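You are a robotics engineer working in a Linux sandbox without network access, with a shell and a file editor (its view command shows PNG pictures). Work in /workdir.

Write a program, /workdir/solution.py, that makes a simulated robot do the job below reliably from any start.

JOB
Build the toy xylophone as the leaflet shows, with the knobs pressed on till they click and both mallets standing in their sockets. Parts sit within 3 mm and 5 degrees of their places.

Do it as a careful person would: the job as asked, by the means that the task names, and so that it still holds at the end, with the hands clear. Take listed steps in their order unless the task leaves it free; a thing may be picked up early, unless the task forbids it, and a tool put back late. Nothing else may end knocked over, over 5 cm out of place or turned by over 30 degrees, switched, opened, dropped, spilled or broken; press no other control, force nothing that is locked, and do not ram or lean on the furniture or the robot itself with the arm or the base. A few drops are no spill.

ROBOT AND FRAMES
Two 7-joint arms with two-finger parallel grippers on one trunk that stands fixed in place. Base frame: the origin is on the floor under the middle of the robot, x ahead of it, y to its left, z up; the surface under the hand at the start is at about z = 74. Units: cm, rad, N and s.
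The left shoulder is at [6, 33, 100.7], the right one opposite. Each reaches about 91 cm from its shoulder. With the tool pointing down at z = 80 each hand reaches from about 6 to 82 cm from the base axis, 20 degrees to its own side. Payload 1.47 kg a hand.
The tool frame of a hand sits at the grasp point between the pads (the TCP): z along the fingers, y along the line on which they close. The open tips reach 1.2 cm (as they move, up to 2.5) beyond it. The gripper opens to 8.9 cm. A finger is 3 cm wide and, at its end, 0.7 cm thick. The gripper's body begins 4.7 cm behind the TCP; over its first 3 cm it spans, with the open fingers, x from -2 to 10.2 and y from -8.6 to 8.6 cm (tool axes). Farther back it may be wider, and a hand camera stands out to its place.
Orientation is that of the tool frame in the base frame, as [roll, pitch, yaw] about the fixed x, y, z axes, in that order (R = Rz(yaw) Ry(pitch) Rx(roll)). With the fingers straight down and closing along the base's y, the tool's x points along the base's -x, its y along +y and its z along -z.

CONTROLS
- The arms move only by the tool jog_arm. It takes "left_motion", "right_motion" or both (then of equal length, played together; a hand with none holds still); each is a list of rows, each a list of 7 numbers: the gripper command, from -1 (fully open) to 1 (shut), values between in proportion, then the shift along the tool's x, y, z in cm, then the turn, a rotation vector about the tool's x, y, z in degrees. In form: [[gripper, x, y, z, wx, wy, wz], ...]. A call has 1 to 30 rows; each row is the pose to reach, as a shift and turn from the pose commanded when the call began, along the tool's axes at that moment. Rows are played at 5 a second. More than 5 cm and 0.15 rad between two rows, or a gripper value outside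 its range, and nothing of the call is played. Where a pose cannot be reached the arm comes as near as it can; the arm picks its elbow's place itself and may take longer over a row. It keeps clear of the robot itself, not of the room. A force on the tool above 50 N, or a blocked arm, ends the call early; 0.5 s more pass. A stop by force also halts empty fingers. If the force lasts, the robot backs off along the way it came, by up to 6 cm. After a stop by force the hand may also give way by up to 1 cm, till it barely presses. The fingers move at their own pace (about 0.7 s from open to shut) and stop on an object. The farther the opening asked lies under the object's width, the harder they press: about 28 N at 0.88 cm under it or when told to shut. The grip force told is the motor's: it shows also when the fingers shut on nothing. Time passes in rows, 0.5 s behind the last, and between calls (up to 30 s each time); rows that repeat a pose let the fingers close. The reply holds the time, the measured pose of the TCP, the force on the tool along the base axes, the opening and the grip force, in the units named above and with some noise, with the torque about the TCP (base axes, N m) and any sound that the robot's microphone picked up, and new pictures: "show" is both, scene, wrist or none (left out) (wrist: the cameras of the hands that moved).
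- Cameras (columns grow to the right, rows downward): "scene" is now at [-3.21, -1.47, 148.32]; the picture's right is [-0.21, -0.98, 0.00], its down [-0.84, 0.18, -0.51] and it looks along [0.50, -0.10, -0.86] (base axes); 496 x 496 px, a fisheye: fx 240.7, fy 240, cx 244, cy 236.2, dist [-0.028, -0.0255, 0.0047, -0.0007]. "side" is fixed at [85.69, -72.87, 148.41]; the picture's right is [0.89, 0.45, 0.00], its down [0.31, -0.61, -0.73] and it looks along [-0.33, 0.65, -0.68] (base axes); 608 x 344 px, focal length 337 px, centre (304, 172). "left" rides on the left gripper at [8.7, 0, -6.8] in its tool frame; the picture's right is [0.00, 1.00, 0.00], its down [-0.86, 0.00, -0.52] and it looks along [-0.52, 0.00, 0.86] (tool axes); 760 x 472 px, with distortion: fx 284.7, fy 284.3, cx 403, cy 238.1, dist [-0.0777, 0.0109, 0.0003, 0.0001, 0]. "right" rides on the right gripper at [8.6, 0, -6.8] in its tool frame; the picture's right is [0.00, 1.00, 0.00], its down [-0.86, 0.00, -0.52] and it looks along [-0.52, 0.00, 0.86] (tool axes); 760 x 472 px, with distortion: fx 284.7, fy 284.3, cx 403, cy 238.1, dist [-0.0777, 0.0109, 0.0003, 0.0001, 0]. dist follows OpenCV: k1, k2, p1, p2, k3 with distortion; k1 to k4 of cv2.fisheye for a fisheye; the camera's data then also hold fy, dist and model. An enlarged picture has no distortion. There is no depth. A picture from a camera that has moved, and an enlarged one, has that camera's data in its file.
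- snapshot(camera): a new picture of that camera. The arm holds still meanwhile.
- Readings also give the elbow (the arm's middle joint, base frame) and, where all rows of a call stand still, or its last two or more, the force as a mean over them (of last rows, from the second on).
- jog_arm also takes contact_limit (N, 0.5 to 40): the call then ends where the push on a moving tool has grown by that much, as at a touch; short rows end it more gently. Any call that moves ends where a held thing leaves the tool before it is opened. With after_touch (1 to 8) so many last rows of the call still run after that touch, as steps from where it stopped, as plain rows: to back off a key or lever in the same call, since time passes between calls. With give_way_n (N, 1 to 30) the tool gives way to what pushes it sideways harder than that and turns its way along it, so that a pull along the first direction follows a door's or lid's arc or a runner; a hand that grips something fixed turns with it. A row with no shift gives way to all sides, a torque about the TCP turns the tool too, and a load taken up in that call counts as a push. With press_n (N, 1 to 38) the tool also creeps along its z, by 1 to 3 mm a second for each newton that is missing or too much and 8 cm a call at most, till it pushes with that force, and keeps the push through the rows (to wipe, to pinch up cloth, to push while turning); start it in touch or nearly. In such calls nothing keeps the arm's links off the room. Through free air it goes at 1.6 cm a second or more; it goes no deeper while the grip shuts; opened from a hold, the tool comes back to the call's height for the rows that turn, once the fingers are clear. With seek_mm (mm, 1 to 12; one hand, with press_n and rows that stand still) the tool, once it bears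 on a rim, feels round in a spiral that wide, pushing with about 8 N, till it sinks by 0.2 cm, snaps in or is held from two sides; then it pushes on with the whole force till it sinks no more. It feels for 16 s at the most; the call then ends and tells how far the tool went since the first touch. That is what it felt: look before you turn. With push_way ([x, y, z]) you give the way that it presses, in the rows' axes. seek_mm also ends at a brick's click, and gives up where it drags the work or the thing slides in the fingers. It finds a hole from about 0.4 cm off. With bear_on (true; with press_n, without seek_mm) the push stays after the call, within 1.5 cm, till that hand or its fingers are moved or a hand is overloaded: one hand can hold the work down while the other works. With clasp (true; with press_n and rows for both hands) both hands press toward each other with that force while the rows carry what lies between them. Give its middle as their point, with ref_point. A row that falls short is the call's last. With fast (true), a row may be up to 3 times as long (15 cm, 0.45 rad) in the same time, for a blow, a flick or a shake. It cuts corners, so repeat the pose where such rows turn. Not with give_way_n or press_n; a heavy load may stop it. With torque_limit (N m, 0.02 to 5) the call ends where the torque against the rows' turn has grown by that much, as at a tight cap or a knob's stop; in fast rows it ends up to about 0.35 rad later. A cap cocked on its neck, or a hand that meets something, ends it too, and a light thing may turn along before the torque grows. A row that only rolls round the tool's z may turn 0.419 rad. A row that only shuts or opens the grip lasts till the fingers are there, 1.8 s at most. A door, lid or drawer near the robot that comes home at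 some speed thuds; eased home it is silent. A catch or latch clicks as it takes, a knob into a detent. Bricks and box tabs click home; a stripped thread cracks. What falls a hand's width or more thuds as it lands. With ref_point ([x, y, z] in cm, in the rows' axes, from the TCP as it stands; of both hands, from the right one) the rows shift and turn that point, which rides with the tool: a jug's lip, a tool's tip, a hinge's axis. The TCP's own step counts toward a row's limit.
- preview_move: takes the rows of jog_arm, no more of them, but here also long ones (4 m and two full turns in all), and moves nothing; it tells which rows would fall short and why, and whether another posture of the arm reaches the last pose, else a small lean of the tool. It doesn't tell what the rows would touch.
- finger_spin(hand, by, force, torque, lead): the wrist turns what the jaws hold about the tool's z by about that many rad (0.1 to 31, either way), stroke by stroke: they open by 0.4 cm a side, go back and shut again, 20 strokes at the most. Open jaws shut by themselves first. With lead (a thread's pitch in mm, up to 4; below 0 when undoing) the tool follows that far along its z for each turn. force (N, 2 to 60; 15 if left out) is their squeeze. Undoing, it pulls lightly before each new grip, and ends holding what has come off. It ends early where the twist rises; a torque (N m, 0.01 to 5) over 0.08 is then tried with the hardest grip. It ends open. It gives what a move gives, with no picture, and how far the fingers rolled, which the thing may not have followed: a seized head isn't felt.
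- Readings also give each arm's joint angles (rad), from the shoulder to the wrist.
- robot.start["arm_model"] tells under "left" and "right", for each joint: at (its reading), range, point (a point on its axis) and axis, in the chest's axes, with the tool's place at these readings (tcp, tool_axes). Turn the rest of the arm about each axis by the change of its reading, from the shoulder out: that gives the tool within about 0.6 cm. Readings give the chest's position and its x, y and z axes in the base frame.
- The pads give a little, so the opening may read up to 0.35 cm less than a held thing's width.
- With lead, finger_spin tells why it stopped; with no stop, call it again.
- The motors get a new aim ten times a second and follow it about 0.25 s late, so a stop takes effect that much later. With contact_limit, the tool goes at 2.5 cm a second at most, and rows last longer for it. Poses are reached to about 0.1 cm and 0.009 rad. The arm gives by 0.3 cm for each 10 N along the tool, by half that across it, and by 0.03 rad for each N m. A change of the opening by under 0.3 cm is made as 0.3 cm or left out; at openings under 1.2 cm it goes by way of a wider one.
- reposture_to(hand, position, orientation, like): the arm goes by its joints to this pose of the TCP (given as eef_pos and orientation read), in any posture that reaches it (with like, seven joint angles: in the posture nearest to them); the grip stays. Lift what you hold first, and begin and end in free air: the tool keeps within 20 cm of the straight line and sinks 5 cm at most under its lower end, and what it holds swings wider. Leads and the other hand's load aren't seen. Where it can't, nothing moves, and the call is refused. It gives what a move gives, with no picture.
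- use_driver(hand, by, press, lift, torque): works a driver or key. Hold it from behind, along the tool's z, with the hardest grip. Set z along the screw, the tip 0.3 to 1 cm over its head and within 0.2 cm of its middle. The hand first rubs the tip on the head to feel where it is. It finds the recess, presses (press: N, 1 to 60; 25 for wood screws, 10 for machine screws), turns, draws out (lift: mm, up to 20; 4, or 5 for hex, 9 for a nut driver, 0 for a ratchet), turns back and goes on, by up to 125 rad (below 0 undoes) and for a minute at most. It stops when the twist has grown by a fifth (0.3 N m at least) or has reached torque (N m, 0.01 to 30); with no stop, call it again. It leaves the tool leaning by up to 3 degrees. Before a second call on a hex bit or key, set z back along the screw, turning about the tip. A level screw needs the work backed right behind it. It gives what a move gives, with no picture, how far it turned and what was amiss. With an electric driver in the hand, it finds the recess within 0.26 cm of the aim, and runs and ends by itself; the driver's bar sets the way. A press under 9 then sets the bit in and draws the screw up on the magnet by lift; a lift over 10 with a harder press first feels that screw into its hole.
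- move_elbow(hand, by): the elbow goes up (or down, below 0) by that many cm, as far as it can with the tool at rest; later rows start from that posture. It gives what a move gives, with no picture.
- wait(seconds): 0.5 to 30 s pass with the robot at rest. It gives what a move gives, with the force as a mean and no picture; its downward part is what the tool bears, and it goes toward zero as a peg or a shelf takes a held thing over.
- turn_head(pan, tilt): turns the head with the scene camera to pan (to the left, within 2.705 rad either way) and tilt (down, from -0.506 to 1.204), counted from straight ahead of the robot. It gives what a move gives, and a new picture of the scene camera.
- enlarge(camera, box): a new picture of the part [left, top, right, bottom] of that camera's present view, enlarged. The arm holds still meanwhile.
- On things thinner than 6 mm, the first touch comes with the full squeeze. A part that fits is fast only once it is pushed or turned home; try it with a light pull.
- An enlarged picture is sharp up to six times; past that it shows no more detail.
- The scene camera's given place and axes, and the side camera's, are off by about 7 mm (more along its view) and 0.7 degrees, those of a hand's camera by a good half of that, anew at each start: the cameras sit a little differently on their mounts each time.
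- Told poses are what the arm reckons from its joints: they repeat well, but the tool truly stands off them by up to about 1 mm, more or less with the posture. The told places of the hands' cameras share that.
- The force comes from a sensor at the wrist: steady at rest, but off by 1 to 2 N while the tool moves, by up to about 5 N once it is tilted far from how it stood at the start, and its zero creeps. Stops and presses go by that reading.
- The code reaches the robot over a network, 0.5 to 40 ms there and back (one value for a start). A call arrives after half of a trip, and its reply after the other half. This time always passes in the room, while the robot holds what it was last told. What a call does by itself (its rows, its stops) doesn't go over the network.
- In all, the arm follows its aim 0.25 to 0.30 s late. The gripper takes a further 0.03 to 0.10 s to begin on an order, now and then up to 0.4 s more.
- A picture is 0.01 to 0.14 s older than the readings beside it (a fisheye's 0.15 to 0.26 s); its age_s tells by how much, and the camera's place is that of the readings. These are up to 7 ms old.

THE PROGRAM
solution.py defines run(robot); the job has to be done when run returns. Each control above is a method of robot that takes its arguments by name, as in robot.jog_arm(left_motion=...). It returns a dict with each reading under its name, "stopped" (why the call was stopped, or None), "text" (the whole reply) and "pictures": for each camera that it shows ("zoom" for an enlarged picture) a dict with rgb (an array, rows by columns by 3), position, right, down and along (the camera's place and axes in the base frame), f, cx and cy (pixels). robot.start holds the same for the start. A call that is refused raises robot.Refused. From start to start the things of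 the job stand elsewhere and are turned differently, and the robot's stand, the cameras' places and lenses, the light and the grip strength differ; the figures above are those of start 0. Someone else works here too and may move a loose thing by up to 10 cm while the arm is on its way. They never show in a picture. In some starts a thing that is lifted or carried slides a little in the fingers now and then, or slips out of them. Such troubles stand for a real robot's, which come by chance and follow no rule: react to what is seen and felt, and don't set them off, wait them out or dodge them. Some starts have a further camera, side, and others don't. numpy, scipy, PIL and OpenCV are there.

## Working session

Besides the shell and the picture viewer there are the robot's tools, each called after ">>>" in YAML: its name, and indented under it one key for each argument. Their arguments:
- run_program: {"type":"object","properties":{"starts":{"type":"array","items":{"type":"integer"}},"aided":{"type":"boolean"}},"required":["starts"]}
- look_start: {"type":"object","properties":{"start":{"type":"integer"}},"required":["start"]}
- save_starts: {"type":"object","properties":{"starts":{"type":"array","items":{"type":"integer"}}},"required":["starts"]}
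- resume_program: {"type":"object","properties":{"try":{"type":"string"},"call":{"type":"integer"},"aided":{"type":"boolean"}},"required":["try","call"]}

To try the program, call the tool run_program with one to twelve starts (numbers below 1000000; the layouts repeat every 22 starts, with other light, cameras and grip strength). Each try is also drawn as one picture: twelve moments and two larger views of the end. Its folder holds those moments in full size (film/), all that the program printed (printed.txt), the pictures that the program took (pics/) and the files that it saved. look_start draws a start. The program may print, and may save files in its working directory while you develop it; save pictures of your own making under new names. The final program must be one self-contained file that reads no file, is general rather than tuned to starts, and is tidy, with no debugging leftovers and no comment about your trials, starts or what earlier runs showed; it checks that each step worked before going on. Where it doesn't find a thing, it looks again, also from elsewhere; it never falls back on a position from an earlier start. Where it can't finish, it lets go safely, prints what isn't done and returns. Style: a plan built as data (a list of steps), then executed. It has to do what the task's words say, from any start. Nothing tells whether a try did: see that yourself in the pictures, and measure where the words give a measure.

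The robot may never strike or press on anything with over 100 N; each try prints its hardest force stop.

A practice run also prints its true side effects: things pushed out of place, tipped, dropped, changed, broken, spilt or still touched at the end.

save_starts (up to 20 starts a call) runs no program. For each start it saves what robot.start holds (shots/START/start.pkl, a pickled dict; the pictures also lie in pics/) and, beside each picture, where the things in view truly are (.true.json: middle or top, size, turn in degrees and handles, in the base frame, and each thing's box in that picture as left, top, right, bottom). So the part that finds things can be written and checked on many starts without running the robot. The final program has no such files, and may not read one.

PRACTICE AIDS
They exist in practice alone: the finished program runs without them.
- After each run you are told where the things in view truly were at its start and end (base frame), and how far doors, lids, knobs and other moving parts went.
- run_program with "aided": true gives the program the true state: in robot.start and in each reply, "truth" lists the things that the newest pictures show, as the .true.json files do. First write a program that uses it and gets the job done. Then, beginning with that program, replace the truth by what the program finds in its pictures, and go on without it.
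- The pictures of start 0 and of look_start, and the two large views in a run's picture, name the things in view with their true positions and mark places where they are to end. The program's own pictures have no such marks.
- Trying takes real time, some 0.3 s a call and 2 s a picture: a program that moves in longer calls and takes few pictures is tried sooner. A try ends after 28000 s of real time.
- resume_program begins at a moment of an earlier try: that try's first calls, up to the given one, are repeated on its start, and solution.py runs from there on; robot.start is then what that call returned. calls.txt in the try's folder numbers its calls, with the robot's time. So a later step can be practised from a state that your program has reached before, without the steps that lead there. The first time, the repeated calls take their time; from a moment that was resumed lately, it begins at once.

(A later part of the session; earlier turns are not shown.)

```bash
cd /workdir && cat src/00_head.py src/10_solid.py src/20_kit.py
```

```text
"""Builds the toy xylophone of the leaflet: rails, bars, keeper strips, knobs, mallets.

Lengths are in cm and angles in rad. A pose is a 4 x 4 matrix. The parts are found by
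fitting their outlines to the pictures of the hand cameras, which are calibrated first.
"""
import contextlib
import functools
import itertools
from dataclasses import dataclass, replace

import cv2
import numpy as np
from scipy import ndimage
from scipy.spatial import ConvexHull, cKDTree
from scipy.spatial.transform import Rotation

TABLE_Z = 74.0
UP = np.array([0.0, 0.0, 1.0])
DEG = np.pi / 180
SIDES = (1, -1)


class Trouble(Exception):
    """Something did not go as planned."""


class NoWay(Trouble):
    """An arm cannot get to a pose, and has not moved."""


# ---------------------------------------------------------------- poses

def pose(at=(0, 0, 0), turn=(0, 0, 0)):
    """The pose with this place and this rotation vector."""
    T = np.eye(4)
    T[:3, :3] = cv2.Rodrigues(np.array(turn, float))[0]
    T[:3, 3] = at
    return T


def upright(x, y, z, yaw=0.0):
    return pose((x, y, z), (0, 0, yaw))


def spun(yaw):
    return pose(turn=(0, 0, yaw))


def tool(at, yaw, pitch=0.0, roll=0.0):
    """A tool that points down, its camera toward yaw; pitch swings the tips that way."""
    return (upright(*at, yaw) @ pose(turn=(np.pi, 0, 0)) @ pose(turn=(0, pitch, 0))
            @ pose(turn=(roll, 0, 0)))


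def tool_angles(T):
    """Yaw, pitch and roll of a tool."""
    return np.array([yaw_of(T), np.arcsin(T[2, 0]), np.arctan2(-T[2, 1], -T[2, 2])])


def inv(T):
    out = np.eye(4)
    out[:3, :3] = T[:3, :3].T
    out[:3, 3] = -T[:3, :3].T @ T[:3, 3]
    return out


def apply(T, points):
    return np.asarray(points, float) @ T[:3, :3].T + T[:3, 3]


def rotvec(R):
    return Rotation.from_matrix(R[:3, :3]).as_rotvec()


def twist(T):
    """Shift and rotation vector of a pose, as six numbers."""
    return np.r_[T[:3, 3], rotvec(T)]


def shifted(T, by):
    """T moved along the base axes."""
    return pose(by) @ T


def raised(T, by):
    return shifted(T, by * UP)


def yaw_of(T):
    return np.arctan2(T[1, 0], T[0, 0])


def wrap(angle):
    return (angle + np.pi) % (2 * np.pi) - np.pi


def norm(v, axis=None):
    return np.linalg.norm(v, axis=axis)


def unit(v):
    return v / np.maximum(np.linalg.norm(v, axis=-1, keepdims=True), 1e-12)


def blend(A, B, s):
    """The pose at the share s of the way from A to B."""
    T = A @ pose(turn=s * rotvec(inv(A) @ B))
    T[:3, 3] = (1 - s) * A[:3, 3] + s * B[:3, 3]
    return T


def apart(A, B):
    """Distance and angle between two poses."""
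    return norm(A[:3, 3] - B[:3, 3]), norm(rotvec(inv(A) @ B))


def grid(*axes):
    """All combinations of these coordinates, as an array of points."""
    return np.stack(np.meshgrid(*axes, indexing="ij"), -1).reshape(-1, len(axes))


# ---------------------------------------------------------------- solids

class Solid:
    """A convex body of one material."""

    def __init__(self, material, points):
        hull = ConvexHull(points)
        self.material, self.points = material, np.asarray(points, float)
        self.planes = np.unique(hull.equations.round(6), axis=0)
        self.centre = (self.points.min(0) + self.points.max(0)) / 2
        self.radius = norm(self.points - self.centre, 1).max()
        face, corner = np.nonzero(hull.neighbors > np.arange(len(hull.neighbors))[:, None])
        ends = np.stack([hull.simplices[face, (corner + k) % 3] for k in (1, 2)], 1)
        sides = hull.equations[np.stack([face, hull.neighbors[face, corner]], 1)]
        crease = norm(sides[:, 0] - sides[:, 1], 1) > 1e-5
        self.edges, self.sides = self.points[ends[crease]], sides[crease]

    def moved(self, T):
        return Solid(self.material, apply(T, self.points))

    def outline(self, eye):
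        """The edges that form the outline, as seen from a point."""
        facing = self.sides[..., :3] @ eye + self.sides[..., 3] > 0
        return self.edges[facing[:, 0] != facing[:, 1]]

    def hit(self, eye, rays):
        """How far each unit ray from the eye runs till it enters the body."""
        depth = np.full(len(rays), np.inf)
        to_centre = self.centre - eye
        near = np.nonzero(to_centre @ to_centre - (rays @ to_centre) ** 2 < self.radius ** 2)[0]
        if len(near):
            slope = rays[near] @ self.planes[:, :3].T
            slope[np.abs(slope) < 1e-9] = 1e-9
            t = -(self.planes[:, :3] @ eye + self.planes[:, 3]) / slope
            enter = np.where(slope < 0, t, 0).max(1)
            leave = np.where(slope > 0, t, np.inf).min(1)
            depth[near] = np.where(enter < leave, enter, np.inf)
        return depth

    def distance(self, points):
        """A lower bound for the distance of each point from the body, below 0 inside."""
        return (points @ self.planes[:, :3].T + self.planes[:, 3]).max(-1)

    def skin(self):
        """Points spread over the surface."""
        step = np.clip(self.radius / 20, 0.45, 1.0)
        points = grid(*(np.linspace(a, b, int((b - a) / step) + 2)
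                        for a, b in zip(self.points.min(0), self.points.max(0))))
        outside = points @ self.planes[:, :3].T + self.planes[:, 3]
        nearest, by = outside.argmax(1), outside.max(1)
        onto = points - by[:, None] * self.planes[nearest, :3]
        return onto[np.abs(by) < step / 2]


def box(material, xs, ys, zs):
    return Solid(material, grid(xs, ys, zs))


def ring(x, y, z, radius, sides):
    a = np.arange(sides) * 2 * np.pi / sides
    radius *= 2 / (1 + np.cos(np.pi / sides))
    return np.c_[x + radius * np.cos(a), y + radius * np.sin(a), np.full(sides, z)]


def lathe(material, x, y, profile, sides=20):
    """A turned body round an upright axis; the profile lists (radius, height)."""
    return Solid(material, np.concatenate([ring(x, y, z, r, sides) for r, z in profile]))


def cast(scene, eye, rays):
    """Depth and material of what each ray meets first; a scene lists (pose, solids)."""
    depth, material = np.full(len(rays), np.inf), np.full(len(rays), "table", "U8")
    for T, solids in scene:
        own_eye, own_rays = apply(inv(T), eye), rays @ T[:3, :3]
        for solid in solids:
            t = solid.hit(own_eye, own_rays)
            nearer = t < depth
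            depth[nearer], material[nearer] = t[nearer], solid.material
    return depth, material


# ---------------------------------------------------------------- the kit and the plan

PLATE_TOP, FELT_TOP, SOCKET_TOP, PIN_TOP = 1.6, 2.9, 4.2, 4.45
BLOCK_TOP, KEEPER_TOP, POST_TOP = 4.5, 5.5, 6.5
POSTS = np.array([(-14.5, 4.347), (11.1, 2.581)])
SOCKET = (14.7, 2.0)
BAR_COLOURS = ("red", "orange", "yellow", "green", "teal", "blue", "purple", "pink")


@dataclass(frozen=True)
class Pinch:
    """How a part that has toppled is gripped and stood up again."""
    places: list        # poses in the part: the pads meet there, closing along y
    width: float
    leans: tuple        # degrees from upright at which it may be let go on the table


@dataclass(eq=False)
class Kind:
    """A sort of thing: its shape, the colours it is found by, and how it is gripped."""
    name: str
    solids: list
    paints: tuple
    count: int = 1
    turns: int = 2              # how many turns about its z leave it as it was
    width: float = 0.0          # between the pads
    grip: tuple = (0.0, 0.0)    # the heights between which the pads lie on it
    offsets: tuple = (0.0,)     # grip places along it, the best first
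    pinch: Pinch = None
    proof: float = 0.55         # the share of its outline that has to be seen

    @property
    def round(self):
        return self.turns > 2

    def bulk(self):
        return Solid("load", np.concatenate([solid.points for solid in self.solids]))

    @property
    def bounds(self):
        return np.array([self.bulk.points.min(0), self.bulk.points.max(0)])

    def spine(self, count, inset=0.0):
        """Points along its long axis, from end to end but for the inset."""
        axis = np.eye(3)[2 * self.round]
        half = np.ptp(self.bounds, axis=0) @ axis / 2 - inset
        middle = self.bulk.centre if self.round else self.solids[0].centre
        return middle + np.linspace(-half, half, count)[:, None] * axis

    def alike(self, T):
        """All poses that fill the same space as this one."""
        return [T @ spun(2 * np.pi * k / self.turns) for k in range(self.turns)]

    def foot(self, T):
        """The height of the lowest point."""
        return apply(T, self.bulk.points)[:, 2].min()

    def tipped(self, angle):
        """The pose in which it touches the floor z = 0, tipped over, with its middle over 0."""
        T = pose(turn=(0, angle, 0) if self.round else (-angle, 0, 0))
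        return shifted(T, (*-apply(T, self.bulk.centre)[:2], -self.foot(T)))


@dataclass(eq=False)
class Thing:
    kind: Kind
    pose: np.ndarray
    solids: list
    fetched: bool = False       # it has been laid down at a handier spot

    @property
    def place(self):
        return apply(self.pose, self.kind.bulk.centre)

    @property
    def toppled(self):
        return self.pose[2, 2] < np.cos(45 * DEG)

    @property
    def tidy(self):
        """Whether it stands upright on the table, or in its holder."""
        return self.pose[2, 2] > np.cos(0.5 * DEG) and self.pose[2, 3] < TABLE_Z + 0.6

    def among(self, things):
        """Whether one of these things is of its kind and at its place."""
        return any(other.kind is self.kind and norm(other.place - self.place) < 1 for other in things)

    @property
    def skin(self):
        return apply(self.pose, np.concatenate([solid.skin for solid in self.solids]))


def hole(x, y, z, radius, material="black"):
    return lathe(material, x, y, [(radius, z - 0.01), (radius, z + 0.003)], 14)


def base_solids():
    corners = [(-15.46, 5.67), (15.46, 3.28)]
    solids = [Solid("wood", np.concatenate([ring(x, s * y, z, 1.2, 32) for x, y in corners
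                                            for s in SIDES for z in (0.3, PLATE_TOP)]))]
    post = [(0.3, PLATE_TOP), (0.3, POST_TOP - 0.4), (0.13, POST_TOP)]
    for s in SIDES:
        solids += [lathe("steel", x, s * y, post) for x, y in POSTS]
        solids += [lathe("wood", SOCKET[0], s * SOCKET[1], [(1.0, PLATE_TOP), (1.0, SOCKET_TOP)])]
    return solids


def rail_solids():
    solids = [box("brown", (-11.87, 11.87), (-0.7, 0.7), (0, 1.15)),
              box("white", (-11.87, 11.87), (-0.5, 0.5), (1.15, 1.3))]
    for s in SIDES:
        solids += [box("brown", (s * 11.87, s * 13.84), (-0.7, 0.7), (0, 2.9)),
                   hole(s * 12.83, 0, 2.9, 0.35)]
    pin = [(0.2, 1.3), (0.2, 2.5), (0.08, 2.85)]
    return solids + [lathe("steel", (k - 3.5) * 2.807, 0, pin, 10) for k in range(8)]


def strip_solids(material, length, width, holes_at, hole_radius):
    return ([box(material, (-length / 2, length / 2), (-width / 2, width / 2), (0, 1))]
            + [hole(s * holes_at, 0, 1, hole_radius) for s in SIDES])


def knob_solids():
    dome = [(0.9 * np.cos(a), 1.08 + 0.62 * np.sin(a)) for a in np.linspace(0, 1.45, 7)]
    return [lathe("black", 0, 0, [(0.9, 0)] + dome)]


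def mallet_solids():
    head = [(1.1 * np.cos(a), 13.9 + 1.1 * np.sin(a)) for a in np.linspace(-1.45, 1.45, 11)]
    return [lathe("red", 0, 0, head), lathe("wood", 0, 0, [(0.3, 0), (0.3, 13)], 14)]


def edge_pinch(y, offsets, lean):
    """A strip that stands on its edge is gripped by its faces, and leant over till it falls."""
    return Pinch([pose((x, -y, 0.5), (s * np.pi / 2, 0, 0)) for x in offsets for s in SIDES],
                 1.0, (lean,))


def bar_kind(colour, length):
    return Kind(f"{colour} bar", strip_solids(colour, length, 2.4, 0.276 * length, 0.275),
                (colour,), width=2.4, grip=(0.25, 1.0), offsets=(0, -2, 2, -4, 4),
                pinch=edge_pinch(0.8, (0, -3, 3), 48))


LONG_GRIPS = (4.5, 6, 3, 1.5, 0, 7.5, -2, -4, -6.5, 9)
BASE = Kind("base", base_solids(), ("wood",), turns=1, proof=0.45)
RAIL = Kind("rail", rail_solids(), ("brown", "walnut", "white", "grey"), count=2, width=1.4,
            grip=(0.2, 1.15), offsets=LONG_GRIPS,
            pinch=Pinch([upright(s * 12.85, 0, 2.4, np.pi / 2) for s in SIDES], 1.97, (15, 30)))
BARS = [bar_kind(colour, 15 - 0.7 * k) for k, colour in enumerate(BAR_COLOURS)]
KEEPER = Kind("keeper strip", strip_solids("white", 27.68, 1.4, 12.83, 0.35), ("white", "grey"),
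              count=2, width=1.4, grip=(0.2, 1.0), offsets=LONG_GRIPS,
              pinch=edge_pinch(0.7, (0, -5, 5), 46))
KNOB = Kind("knob", knob_solids(), ("black",), count=4, turns=18, width=1.8, grip=(0.35, 1.2),
            pinch=Pinch([upright(0, 0, 0.7), pose((0, 0, 0.85), (np.pi / 2, 0, 0))], 1.8,
                        (0, 15, 30, 90, 105)))
MALLET = Kind("mallet", mallet_solids(), ("red",), count=2, turns=18, width=2.2, grip=(12.6, 15.2),
              pinch=Pinch([upright(0, 0, 13.9)], 2.2, (86.5,)))
HOLDER = Kind("mallet holder", [box("walnut", (-4.5, 4.5), (-2.6, 2.6), (0, 4))],
              ("walnut", "brown"))
LEAFLET = Kind("leaflet", [Solid("white", [(x, s * 21.2, z) for s in SIDES for x, z in
                                           ((0, 0), (17, 29), (19.5, 29), (19.5, 0))])],
               ("white", "grey"))
PARTS = [RAIL, *BARS, KEEPER, KNOB, MALLET]


@dataclass(frozen=True, eq=False)
class Step:
    """Parts of one kind go into these seats, given in the frame of the base."""
    kind: Kind
    seats: list
    lead: float             # how far above its seat a part meets its posts, pins or socket
    drop: float = 0.0       # how far above its seat the fingers have to let go of it
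    click: bool = False     # it has to be pressed till it clicks


def strip_seats(z):
    (x, y), (dx, dy) = POSTS.mean(0), POSTS[1] - POSTS[0]
    return [upright(x, s * y, z, s * np.arctan2(dy, dx)) for s in SIDES]


LAY_DOWN = Step(None, [], 0.0, drop=0.1)
PLAN = [
    Step(RAIL, strip_seats(PLATE_TOP), POST_TOP - PLATE_TOP, drop=0.2),
    *(Step(bar, [upright(-11.5 + 2.8 * k, 0, FELT_TOP, np.pi / 2)], PIN_TOP - FELT_TOP, drop=0.95)
      for k, bar in enumerate(BARS)),
    Step(KEEPER, strip_seats(BLOCK_TOP), POST_TOP - BLOCK_TOP, drop=0.2),
    Step(KNOB, [upright(x, s * y, KEEPER_TOP) for x, y in POSTS for s in SIDES],
         POST_TOP - KEEPER_TOP, drop=0.25, click=True),
    Step(MALLET, [upright(SOCKET[0], s * SOCKET[1], PLATE_TOP) for s in SIDES],
         SOCKET_TOP - PLATE_TOP, drop=0.3),
]


# ---------------------------------------------------------------- the hand

OPEN = 8.88
CAMERA = pose((8.66, 0, -6.73), (0, -31.1 * DEG, 0)) @ spun(np.pi / 2)
HAND_BODY = [
    Solid("hand", [*grid((-2.3, 2.6), (-5.1, 5.1), [-4.7]), *grid((-3.5, 3.7), (-5, 5), [-12]),
                   *grid((-3.7, 3.7), (-4.4, 4.4), [-15.5])]),
    box("hand", (-5.7, -3), (-1.9, 1.9), (-12.1, -8.1)),
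    lathe("hand", 0, 0, [(4.6, -15), (4.6, -20)], 12),
]
CAMERA_BODY = [
    Solid("hand", [(x, s * 1.4, z) for s in SIDES for x, z in
                   ((7.4, -7.8), (9.9, -6.5), (11.2, -8.7), (8.9, -10), (3.6, -12.9), (3.6, -11.4))]),
]


def tip_of(gap):
    """How far the fingertips reach beyond the TCP."""
    return np.sqrt(5.5 ** 2 - (gap / 2 - 0.9) ** 2) - 3.02


@functools.lru_cache(maxsize=None)
def finger_solids(gap):
    half, tip = gap / 2, tip_of(gap)
    knuckle = np.interp(gap, (0, 2.5, OPEN), (5.3, 6.5, 8.8)), -3.7 - 0.35 * gap
    link = [(half, tip - 4.1), (half + 1.5, tip - 4.1), knuckle, (5, -5 - 0.45 * gap), (1.5, -4.7)]
    solids = []
    for s in SIDES:
        solids += [box("finger", (-1.5, 1.5), (s * half, s * (half + 0.68)), (tip - 4.2, tip)),
                   box("finger", (-1.25, 1.25), (s * (half + 0.6), s * (half + 1.35)),
                       (tip - 4.7, tip - 1.1)),
                   Solid("hand", [(x, s * y, z) for x in (-1.55, 1.55) for y, z in link])]
    return solids


def hand_solids(gap):
    return finger_solids(round(gap, 1)) + HAND_BODY
```

```bash
cd /workdir && cat src/30_view.py src/35_match.py src/40_find.py
```

```text
# ---------------------------------------------------------------- pictures

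COLOURS = {
    "table": (135, 168, 138), "wood": (178, 146, 96), "brown": (72, 50, 38),
    "white": (190, 190, 176), "grey": (122, 126, 112), "black": (36, 39, 37),
    "red": (160, 52, 45), "orange": (203, 115, 55), "yellow": (185, 156, 36),
    "green": (44, 119, 55), "teal": (52, 147, 137), "blue": (52, 88, 150),
    "purple": (94, 61, 122), "pink": (199, 118, 147), "walnut": (98, 74, 53),
}


def hue_space(rgb):
    """Two colour ratios and a damped brightness, so that shade matters little."""
    r, g, b = np.moveaxis(np.log(np.maximum(np.asarray(rgb, np.float32), 0) + 8), -1, 0)
    return np.stack([r - g, b - g, 0.13 * (r + g + b)], -1)


HUES = {name: hue_space(rgb) for name, rgb in COLOURS.items()}


def unlike(hues, wanted):
    """How far hues lie from a material's, allowing for shade and some shine."""
    off = hues - wanted
    light = off[..., 2] - np.clip(off[..., 2], -0.2, 0.06)
    strength = np.hypot(wanted[..., 0], wanted[..., 1])
    paler = -(off[..., 0] * wanted[..., 0] + off[..., 1] * wanted[..., 1]) / strength
    shine = np.clip(paler, 0, 0.5 * np.maximum(strength - 0.4, 0))
    return np.sqrt(off[..., 0] ** 2 + off[..., 1] ** 2 + 1.5 * light ** 2
                   - shine * (2 * paler - shine) + 1e-6)


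def balance(rgb, gain):
    """The gains that give the table its usual colour, starting from the last ones."""
    pixels = rgb[::6, ::6].reshape(-1, 3).astype(np.float32)
    for width in (0.2, 0.1):
        table = norm(hue_space(pixels * gain) - HUES["table"], 1) < width
        if table.mean() > 0.08:
            gain = np.float32(COLOURS["table"] / np.median(pixels[table], 0))
    return gain


class View:
    """A picture of a hand camera; the mount says how that camera differs from its told pose."""

    def __init__(self, picture, gain, mount, gap):
        self.told = pose(picture["position"])
        axes = np.array([picture[k] for k in ("right", "down", "along")]).T
        self.told[:3, :3] = Rotation.from_matrix(axes).as_matrix()
        self.tool = self.told @ inv(CAMERA)
        self.pose = self.told @ mount
        self.focal = np.array([picture["f"], picture.get("fy", picture["f"])])
        self.centre = np.array([picture["cx"], picture["cy"]]) - 0.5
        self.dist = np.array(picture.get("dist", np.zeros(5)), float)
        self.rgb = np.asarray(picture["rgb"], np.float32) * gain
        self.size = np.array(self.rgb.shape[1::-1])
        self.own = [(self.tool, hand_solids(gap))]

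    @property
    def eye(self):
        return self.pose[:3, 3]

    def distorted(self, xy):
        k1, k2, p1, p2, k3 = self.dist
        x, y = xy[..., 0], xy[..., 1]
        r = x * x + y * y
        s = 1 + r * (k1 + r * (k2 + r * k3))
        return np.stack([x * s + 2 * p1 * x * y + p2 * (r + 2 * x * x),
                         y * s + 2 * p2 * x * y + p1 * (r + 2 * y * y)], -1)

    def project(self, points):
        local = apply(inv(self.pose), points)
        xy = np.clip(local[..., :2] / np.maximum(local[..., 2:], 1e-3), -2.5, 2.5)
        return self.distorted(xy) * self.focal + self.centre

    def rays(self, pixels):
        seen = (np.asarray(pixels, float) - self.centre) / self.focal
        xy = seen.copy()
        for _ in range(8):
            xy += seen - self.distorted(xy)
        return unit(np.concatenate([xy, np.ones_like(xy[..., :1])], -1)) @ self.pose[:3, :3].T

    def on_plane(self, pixels, z):
        rays = self.rays(pixels)
        return self.eye + rays * (z - self.eye[2]) / np.minimum(rays[..., 2:], -1e-3)

    def inside(self, pixels, margin=4):
        return ((pixels > margin) & (pixels < self.size - 1 - margin)).all(-1)

    def sample(self, pixels):
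        """The colours at a 2-d array of pixels."""
        return cv2.remap(self.rgb, pixels.astype(np.float32), None, cv2.INTER_LINEAR,
                         borderMode=cv2.BORDER_REPLICATE)

    def read(self, image, points):
        """What an image of the same size holds where these points show; 0 outside."""
        pixels = self.project(points)
        shown = self.inside(pixels) & ((points - self.eye) @ self.pose[:3, 2] > 5)
        column, row = np.moveaxis((pixels * shown[..., None]).round().astype(int), -1, 0)
        return image[row, column] * shown

    def labels(self):
        """For each pixel, the index of the likest material, or -1."""
        hues = hue_space(cv2.GaussianBlur(self.rgb, (0, 0), 0.7))
        distances = np.array([unlike(hues, hue) for hue in HUES.values()])
        return np.where(distances.min(0) < 0.45, distances.argmin(0), -1).astype(np.int8)

    def mask(self, materials):
        return np.isin(self.labels, [list(HUES).index(m) for m in materials]).astype(np.uint8)

    def silhouette(self, scene, grow):
        """The pixels that the solids of a scene cover, grown by so many pixels."""
        covered = np.zeros(self.size[::-1], np.uint8)
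        share = np.linspace(0, 1, 6)[:, None, None]
        for T, solids in scene:
            for solid in solids:
                edges = solid.outline(apply(inv(T), self.eye))
                points = apply(T, share * edges[:, 0] + (1 - share) * edges[:, 1]).reshape(-1, 3)
                points = points[(points - self.eye) @ self.pose[:3, 2] > 1]
                if len(points) > 2:
                    corners = cv2.convexHull(self.project(points).round().astype(np.int32))
                    cv2.fillConvexPoly(covered, corners, 1)
        return cv2.dilate(covered, np.ones((2 * grow + 1,) * 2, np.uint8))


# ---------------------------------------------------------------- fitting outlines

GAMMA = 2.2
SWELL = 0.4     # px
WIDE_SEARCH = (24, 12, 6, 3, 2)


@dataclass
class Matches:
    """Points on the outline of a thing, and where a picture shows that outline."""
    view: View
    points: np.ndarray
    normals: np.ndarray
    pixels: np.ndarray
    weights: np.ndarray
    expected: int

    def errors(self, T):
        return ((self.view.project(apply(T, self.points)) - self.pixels) * self.normals).sum(1)

    def slopes(self, T, frame):
        """How the errors change as the thing shifts and turns in the axes of a frame."""
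        errors = self.errors(T)
        by_shift = np.stack([(self.errors(shifted(T, 1e-3 * axis)) - errors) / 1e-3
                             for axis in frame[:3, :3].T], 1)
        return np.c_[by_shift, np.cross(apply(inv(frame) @ T, self.points), by_shift)]


def outline_points(view, T, solids, spacing):
    """Evenly spread points on the outlines, with their directions and materials."""
    eye = apply(inv(T), view.eye)
    points, tangents, materials = [], [], []
    for solid in solids:
        edges = solid.outline(eye)
        lengths = norm(unit(edges[:, 1] - eye) - unit(edges[:, 0] - eye), 1) * view.focal[0]
        ends = np.cumsum(lengths)
        along = np.arange(spacing / 2, lengths.sum(), spacing)
        k = np.minimum(np.searchsorted(ends, along), len(ends) - 1)
        share = (ends[k] - along) / lengths[k]
        points.append(edges[k, 1] + share[:, None] * (edges[k, 0] - edges[k, 1]))
        tangents.append(unit(edges[k, 1] - edges[k, 0]))
        materials += [solid.material] * len(k)
    return np.concatenate(points), np.concatenate(tangents), np.array(materials, "U8")


def clear_outline(view, T, solids, scene, spacing):
    """The outline points that show between two materials, with their outward normals."""
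    points, tangents, own = outline_points(view, T, solids, spacing)
    world = apply(T, points)
    pixels = view.project(world)
    step = unit(view.project(apply(T, points + 0.01 * tangents)) - pixels)
    normals = step[:, ::-1] * (1, -1)
    keep = view.inside(pixels) & ((world - view.eye) @ view.pose[:3, 2] > 2)
    points, own, world, pixels, normals = (a[keep] for a in (points, own, world, pixels, normals))
    offsets = np.array([0, -2.6, -0.8, 0.8, 2.6])
    rays = view.rays(pixels + offsets[:, None, None] * normals)
    depth, seen = cast([(T, solids)] + scene + view.own, view.eye, rays.reshape(-1, 3))
    depth, seen = depth.reshape(5, -1), seen.reshape(5, -1)
    flip = seen[3] == own
    other = np.where(flip, seen[2], seen[3])
    keep = ((depth[0] > norm(world - view.eye, 1) - 0.15) & (seen[1] == seen[2])
            & (seen[3] == seen[4]) & ((seen[2] == own) != flip)
            & np.isin(own, list(HUES)) & np.isin(other, list(HUES)))
    normals = np.where(flip[:, None], -normals, normals)
    return points[keep], pixels[keep], normals[keep], own[keep], other[keep]


def edge_within(window):
    """Where a run of colours, half a pixel apart, changes, and how clearly.

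    The lens blurs light, not pixel values; shade on the inner side is discounted."""
    brightest = np.maximum(window.max((1, 2), keepdims=True), 30)
    light = brightest / GAMMA * (window / brightest) ** GAMMA
    inner, outer = light[:, 1:3].mean(1), light[:, -3:-1].mean(1)
    noise = (2 ** 2 * np.eye(3) + 0.15 ** 2 * inner[:, :, None] * inner[:, None]
             + 0.03 ** 2 * outer[:, :, None] * outer[:, None])
    axis = np.linalg.solve(noise, (inner - outer)[..., None])[..., 0]
    contrast = np.maximum((axis * (inner - outer)).sum(1), 1e-6)
    share = ((light[:, 3:-3] - outer[:, None]) * axis[:, None]).sum(2) / contrast[:, None]
    return (np.clip(share, -0.1, 1.1) - 0.5).sum(1) / 2, np.sqrt(contrast)


def match(view, T, solids, scene, reach):
    """Looks for the outline of a thing within `reach` pixels of where the pose T puts it."""
    spacing = 3.0 if len(solids) < 5 else 5.0
    points, pixels, normals, own, other = clear_outline(view, T, solids, scene, spacing)
    if not len(points):
        return Matches(view, points, normals, pixels, np.zeros(0), 0)
    pad = 6
    s = np.arange(-2 * int(reach) - pad, 2 * int(reach) + pad + 1) / 2
    line = pixels[:, None] + s[:, None] * normals[:, None]
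    beside = normals[:, None, ::-1] * (1, -1)
    profile = sum(view.sample(line + k * beside) for k in (-1, 0, 1)) / 3
    hues = hue_space(profile)
    from_own, from_other = (unlike(hues, np.array([HUES[m] for m in side])[:, None])
                            for side in (own, other))
    likeness = (from_other + 0.03) / (from_own + from_other + 0.06)
    at = np.arange(pad, len(s) - pad)
    drop = sum(likeness[:, at - k] - likeness[:, at + k] for k in (1, 2, 3, 4)) / 4
    fitting = np.exp(-(from_own[:, at - 4] / 0.6) ** 2 - (from_other[:, at + 5] / 0.8) ** 2)
    score = drop * fitting * (1 - 0.3 * (s[at] / (reach + 1)) ** 2)
    best = score.argmax(1)
    window = profile[np.arange(len(points))[:, None], at[best][:, None] + np.arange(-pad, pad + 1)]
    offset, contrast = edge_within(window)
    found = s[at[best]] + offset
    good = (score.max(1) > 0.13) & (contrast > 2)
    weights = np.clip(contrast / 8, 0, 1)
    return Matches(view, points[good], normals[good], (pixels + found[:, None] * normals)[good],
                   weights[good], len(points))


class Estimate:
    """A pose being fitted: a guess, and how far it may be off along and about a frame's axes.

    A seventh unknown is the swell: by how many pixels the whole outline looks too wide."""

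    def __init__(self, guess, spread, solids=(), frame=None):
        self.guess, self.spread, self.solids = guess, np.r_[spread, SWELL], solids
        self.frame = guess if frame is None else frame
        self.change = np.zeros(7)
        self.doubt, self.seen, self.expected = self.spread, 0, 0

    @property
    def pose(self):
        return self.frame @ pose(self.change[:3], self.change[3:6]) @ inv(self.frame) @ self.guess

    @property
    def share(self):
        """The share of its outline that the pictures show where it should be."""
        return self.seen / (self.expected + 4)


def resting(T, solids, spread=(3, 3, 0.06, 0.004, 0.004, 0.3)):
    """The estimate for a thing that may have shifted and turned on its support."""
    return Estimate(T, spread, solids, pose(T[:3, 3]))


def fit(views, estimates, scene, reaches=(12, 6, 3, 2), mount=None):
    """Fits the estimates to the pictures, and with them the camera's mount, if one is given."""
    unknowns = estimates + [mount] * (mount is not None)
    prior = np.concatenate([e.spread for e in unknowns]) ** -2.0
    for reach in reaches:
        found = [(k, match(view, e.pose, e.solids, scene + [
            (o.pose, o.solids) for o in estimates if o is not e], reach))
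            for k, e in enumerate(estimates) for view in views]
        for width in np.geomspace(reach, max(reach / 4, 0.7), 4):
            H, g = np.diag(prior), prior * np.concatenate([e.change for e in unknowns])
            for k, matches in found:
                e, T = estimates[k], estimates[k].pose
                errors = matches.errors(T) + e.change[6]
                J = np.zeros((len(errors), len(unknowns), 7))
                J[:, k, :6], J[:, k, 6] = matches.slopes(T, T @ inv(e.guess) @ e.frame), 1
                if mount:
                    J[:, -1, :6] = -matches.slopes(T, matches.view.pose)
                J = J.reshape(len(errors), len(prior))
                weights = (matches.weights / (1 + (errors / width) ** 2) / max(width, 1.2)) ** 2
                H, g = H + J.T @ (J * weights[:, None]), g + J.T @ (weights * errors)
            for e, step in zip(unknowns, np.linalg.solve(H, g).reshape(-1, 7)):
                e.change = e.change - step
            for view in views if mount else ():
                view.pose = view.told @ mount.pose
    for k, e in enumerate(estimates):
        own = [matches for j, matches in found if j == k]
        e.seen = sum((1 / (1 + ((m.errors(e.pose) + e.change[6]) / 1.3) ** 4)).sum() for m in own)
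        e.expected = sum(m.expected for m in own)
        e.doubt = np.sqrt(np.diag(np.linalg.inv(H)))[7 * k:7 * k + 6]
        fitted(views, e)  #dbg


# ---------------------------------------------------------------- finding things

def patches(view, materials, z, hidden):
    """The outlines of the patches of these colours, laid onto a level plane."""
    mask = cv2.morphologyEx(view.mask(materials), cv2.MORPH_CLOSE, np.ones((3, 3), np.uint8))
    mask[view.silhouette(view.own + hidden, 5) > 0] = 0
    for contour in cv2.findContours(mask, cv2.RETR_EXTERNAL, cv2.CHAIN_APPROX_NONE)[0]:
        if len(contour) > 15:
            yield view.on_plane(contour[:, 0], z)[:, :2].clip(-200, 200).astype(np.float32)


def guesses(view, kind, solids, hidden):
    """Rough poses of such things, from patches of the right colour and size."""
    paints = {*kind.paints, *(solid.material for solid in solids[len(kind.solids):])} & set(HUES)
    if kind is LEAFLET:
        for patch in patches(view, paints, TABLE_Z, hidden):
            corners = cv2.approxPolyDP(patch, 0.8, True)[:, 0]
            for a, b in zip(corners, np.roll(corners, 1, 0)):
                if abs(norm(a - b) - 2 * kind.bounds[1, 1]) < 3 and abs(unit(a - b)[0]) < 0.6:
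                    yield upright(*(a + b) / 2, TABLE_Z, np.arctan((b - a)[0] / (a - b)[1]))
        return
    mark = kind.solids[0]
    z = TABLE_Z + 0.5 * (kind is MALLET)
    size = (kind.bounds[1] - kind.bounds[0])[:2]
    for patch in patches(view, paints, z + mark.centre[2], hidden):
        centre, sides, angle = cv2.minAreaRect(patch)
        slant = norm(centre - view.eye[:2]) / (view.eye[2] - z)
        excess = np.sort(sides)[::-1] - size
        if slant < 1.6 and (excess > -0.4 - 0.12 * size).all() and (excess < 1.5 + 3 * slant).all():
            yaw = (angle + 90 * (sides[0] < sides[1])) * DEG
            for turn in (0, np.pi) if kind.turns == 1 else (0,):
                yield upright(*centre, z, yaw + turn)


def clash(thing, others):
    """Whether the middle of a thing lies within another thing."""
    middle = apply(thing.pose, thing.solids[0].centre)
    return any(other.solids[0].distance(apply(inv(other.pose), middle)) < 0.5 for other in others)


def detect(views, kind, solids, others=(), seeds=(), hidden=()):
    """All things of a kind that the pictures show, apart from the other things, the surest first.

    `seeds` are further poses to try, and the scene `hidden` is left out of the search."""
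    tries = [(norm(T[:3, 3] - view.eye), view, T) for view in views
             for T in (*guesses(view, kind, solids, list(hidden)), *seeds)]
    others = list(others)
    scene, found = [(thing.pose, thing.solids) for thing in others], []
    lean = 0.02 if kind is MALLET else 0.006
    for _, view, T in sorted(tries, key=lambda t: t[0]):
        if clash(Thing(kind, T, solids), others + [thing for share, thing in found if share > 0.9]):
            continue
        estimate = resting(T, solids, (3, 3, 0.25, lean, lean, 0.3))
        fit([view], [estimate], scene)
        if estimate.share > kind.proof and estimate.doubt[:2].max() < 0.5:
            mark = solids[0].centre
            seen = view.project(apply(estimate.pose, mark))
            T = upright(*view.on_plane(seen, T[2, 3] + mark[2])[:2], T[2, 3], yaw_of(estimate.pose))
            found.append((estimate.share, Thing(kind, T @ pose(-mark * (1, 1, 0)), solids)))
    things = []
    for share, thing in sorted(found, key=lambda f: -f[0]):
        if not clash(thing, others + things):
            thing.share = share  #dbg
            things.append(thing)
    return things


def nearest(views, place):
    return sorted(views, key=lambda view: norm(view.eye - place))[:4]


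def suspects(views, kind, scene, xs, ys):
    """Places where the pictures agree on a part's colours that no known thing accounts for."""
    zs = TABLE_Z + np.arange(-1.2, 8 + kind.bounds[1, 2] / 2, 0.8)
    points = grid(xs, ys, zs)
    shown, painted = np.zeros((2, len(points)))
    for view in views:
        mask, hand = view.mask(kind.paints), view.silhouette(view.own, 6)
        row, column = np.nonzero(mask)
        _, known = cast(scene, view.eye, view.rays(np.c_[column, row]))
        mask[row, column] = ~np.isin(known, kind.paints)
        mask = cv2.morphologyEx(mask, cv2.MORPH_OPEN, np.ones((3, 3), np.uint8))
        shown += view.read(1 - hand, points)
        painted += view.read(cv2.dilate(mask, np.ones((3, 3), np.uint8)) * (1 - hand), points)
    agreed = (painted >= 2) & (painted > 0.7 * shown)
    labels, count = ndimage.label(agreed.reshape(len(xs), len(ys), -1), np.ones((3, 3, 3)))
    blobs = [np.nonzero(labels.ravel() == k + 1)[0] for k in range(count)]
    blobs.sort(key=lambda blob: -painted[blob].sum())
    return [np.average(points[blob], 0, (painted[blob] / shown[blob]) ** 4) for blob in blobs[:12]]


def along(axis, at):
    """A pose with its x along an axis and its y level."""
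    return (upright(*at, np.arctan2(axis[1], axis[0]))
            @ pose(turn=(0, -np.arcsin(np.clip(axis[2], -1, 1)), 0)))


def attitudes(views, kind, place):
    """Rough poses of a part that passes through a place, lying any way."""
    k = np.arange(5000)
    rise = 1 - (2 * k + 1) / len(k)
    axes = np.c_[np.sqrt(1 - rise ** 2)[:, None] * np.c_[np.cos(2.4 * k), np.sin(2.4 * k)], rise]
    spine = kind.spine(25)
    line = place + axes[:, None] * np.arange(-24, 25)[:, None] * norm(spine[1] - spine[0])
    paints = {*kind.paints, *(solid.material for solid in kind.solids if kind.round)}
    votes = sum(view.read(cv2.GaussianBlur(np.float32(view.mask(paints)), (0, 0), 2), line)
                for view in views)
    scores = np.lib.stride_tricks.sliding_window_view(votes, 25, 1).sum(2)
    best, poses = scores.max(), []
    while scores.max() > 0.85 * best and len(poses) < 18:
        k, first = np.unravel_index(scores.argmax(), scores.shape)
        scores[axes @ axes[k] > np.cos(45 * DEG)] = 0
        T = along(axes[k], line[k, first + 12])
        poses += ([T @ pose(turn=(0, np.pi / 2, 0))] if kind.round else
                  [T @ pose(turn=(roll * DEG, 0, 0)) for roll in (0, 45, 90)])
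    return [T @ pose(-spine[12]) for T in poses]


def face_up(kind, T):
    """A pose that fills the same space, with a strip's face up, or a round part's y level."""
    if kind.round and abs(T[2, 2]) < 0.9999:
        return along(T[:3, 2], T[:3, 3]) @ pose(turn=(0, np.pi / 2, 0))
    if T[2, 2] < 0 and kind in (KEEPER, *BARS):
        return T @ pose((0, 0, 1), (np.pi, 0, 0))
    return T


def at_rest(kind, T):
    """The nearest pose in which a part would lie still on a level top."""
    angle = np.arccos(np.clip(T[2, 2], -1, 1))
    angle = min((0, 86.5 * DEG) if kind is MALLET else (0, np.pi / 2, np.pi),
                key=lambda rest: abs(rest - angle))
    middle = apply(T, kind.bulk.centre)
    still = min((upright(*middle[:2], 0, yaw_of(T @ inv(U))) @ U for U in (
        kind.tipped(s * angle) for s in SIDES)), key=lambda U: apart(U, T)[1])
    foot = middle[2] - apply(still, kind.bulk.centre)[2]
    return raised(still, foot if foot > TABLE_Z + 0.7 else TABLE_Z + 0.5 * (
        kind is MALLET and angle == 0))


def buried(kind, T, scene):
    """How deep a part in this pose would reach into the table or into other things."""
    points = apply(T, kind.solids[0].skin)
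    return max(TABLE_Z - kind.foot(T), *(-solid.distance(apply(inv(U), points)).min()
                                         for U, solids in scene for solid in solids
                                         if solid.material not in ("steel", "black")))


def locate(views, kind, scene, poses):
    """The pose of a part that may lie any way, starting from rough poses, and how sure it is."""
    def judged(estimate, reaches, bonus):
        fit(views, [estimate], scene, reaches)
        T = estimate.pose
        whole = sum(match(view, T, kind.solids, [], 1).expected for view in views)
        merit = estimate.seen / (0.6 * estimate.expected + 0.4 * whole + 4)
        if VERBOSE: log("   ", bonus, estimate.share, merit, buried(kind, T, scene), apply(T, kind.bulk.centre), "tilt", np.arccos(min(1, T[2, 2])) / DEG, yaw_of(T) / DEG)  #dbg
        return merit + bonus - max(buried(kind, T, scene) - 0.2, 0), face_up(kind, T)

    fits = [judged(Estimate(T, (1, 1, 1, 0.3, 0.3, 0.3), kind.solids, T @ pose(kind.bulk.centre)),
                   (20, 10, 5, 3, 2), -0.06) for T in poses]
    for T in [at_rest(kind, T) for T in poses[:1] + [T for merit, T in fits if merit > 0.2]]:
        rise = 0.01 if kind.foot(T) < TABLE_Z + 0.6 else 0.3
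        fits.append(judged(resting(T, kind.solids, (1, 1, rise, 0.001, 0.001, 0.3)), (6, 3, 2),
                           0.04 * (kind is KEEPER and T[2, 2] > 0.9)))
    return max(fits, key=lambda fitted: fitted[0])


class Clutter:
    """Heights of whatever else stands about: space is free where the table was seen through it."""
    CELL, TALL = 0.5, 70.0
    XS, YS = np.arange(0, 110, CELL), np.arange(-85, 80, CELL)
    LEVELS = (0, *range(1, 14), *range(14, 32, 2))

    def __init__(self):
        self.cells = grid(self.XS, self.YS)
        self.heights = np.full(len(self.cells), self.TALL)

    def carve(self, view):
        clear = cv2.erode(view.mask(["table"]), np.ones((7, 7), np.uint8))
        clear = cv2.dilate(clear, np.ones((5, 5), np.uint8))
        clear[view.silhouette(view.own, 6) > 0] = 0
        for level in self.LEVELS:
            cells = np.nonzero(self.heights > level)[0]
            points = np.c_[self.cells[cells], np.full(len(cells), TABLE_Z + level)]
            self.heights[cells[view.read(clear, points) > 0]] = level

    def erase(self, thing):
        """Takes a known thing out of the map."""
        corners = apply(thing.pose, grid(*thing.kind.bounds.T))[:, :2]
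        sides = ConvexHull(corners).equations
        self.heights[(self.cells @ sides[:, :2].T + sides[:, 2]).max(1) < 1.5] = 0

    def points(self):
        """Points on the surface of the clutter; beside the robot, walls are taken to run on."""
        heights = self.heights.reshape(len(self.XS), -1).copy()
        near = np.searchsorted(self.XS, (36, 44))
        heights[:near[0]] = self.TALL * (heights[near[0]:near[1]] == self.TALL).all(0)
        heights = np.minimum(ndimage.grey_opening(heights, 2),
                             np.maximum(ndimage.grey_opening(heights, 9), 14))
        top, foot = heights.ravel(), ndimage.grey_erosion(heights, 3).ravel()
        return np.concatenate([np.c_[self.cells[on], np.full(on.sum(), TABLE_Z + z)]
                               for z in (*np.arange(1, 15, 0.5), *np.arange(15, self.TALL))
                               for on in [(foot <= z) & (z <= top)]])
```

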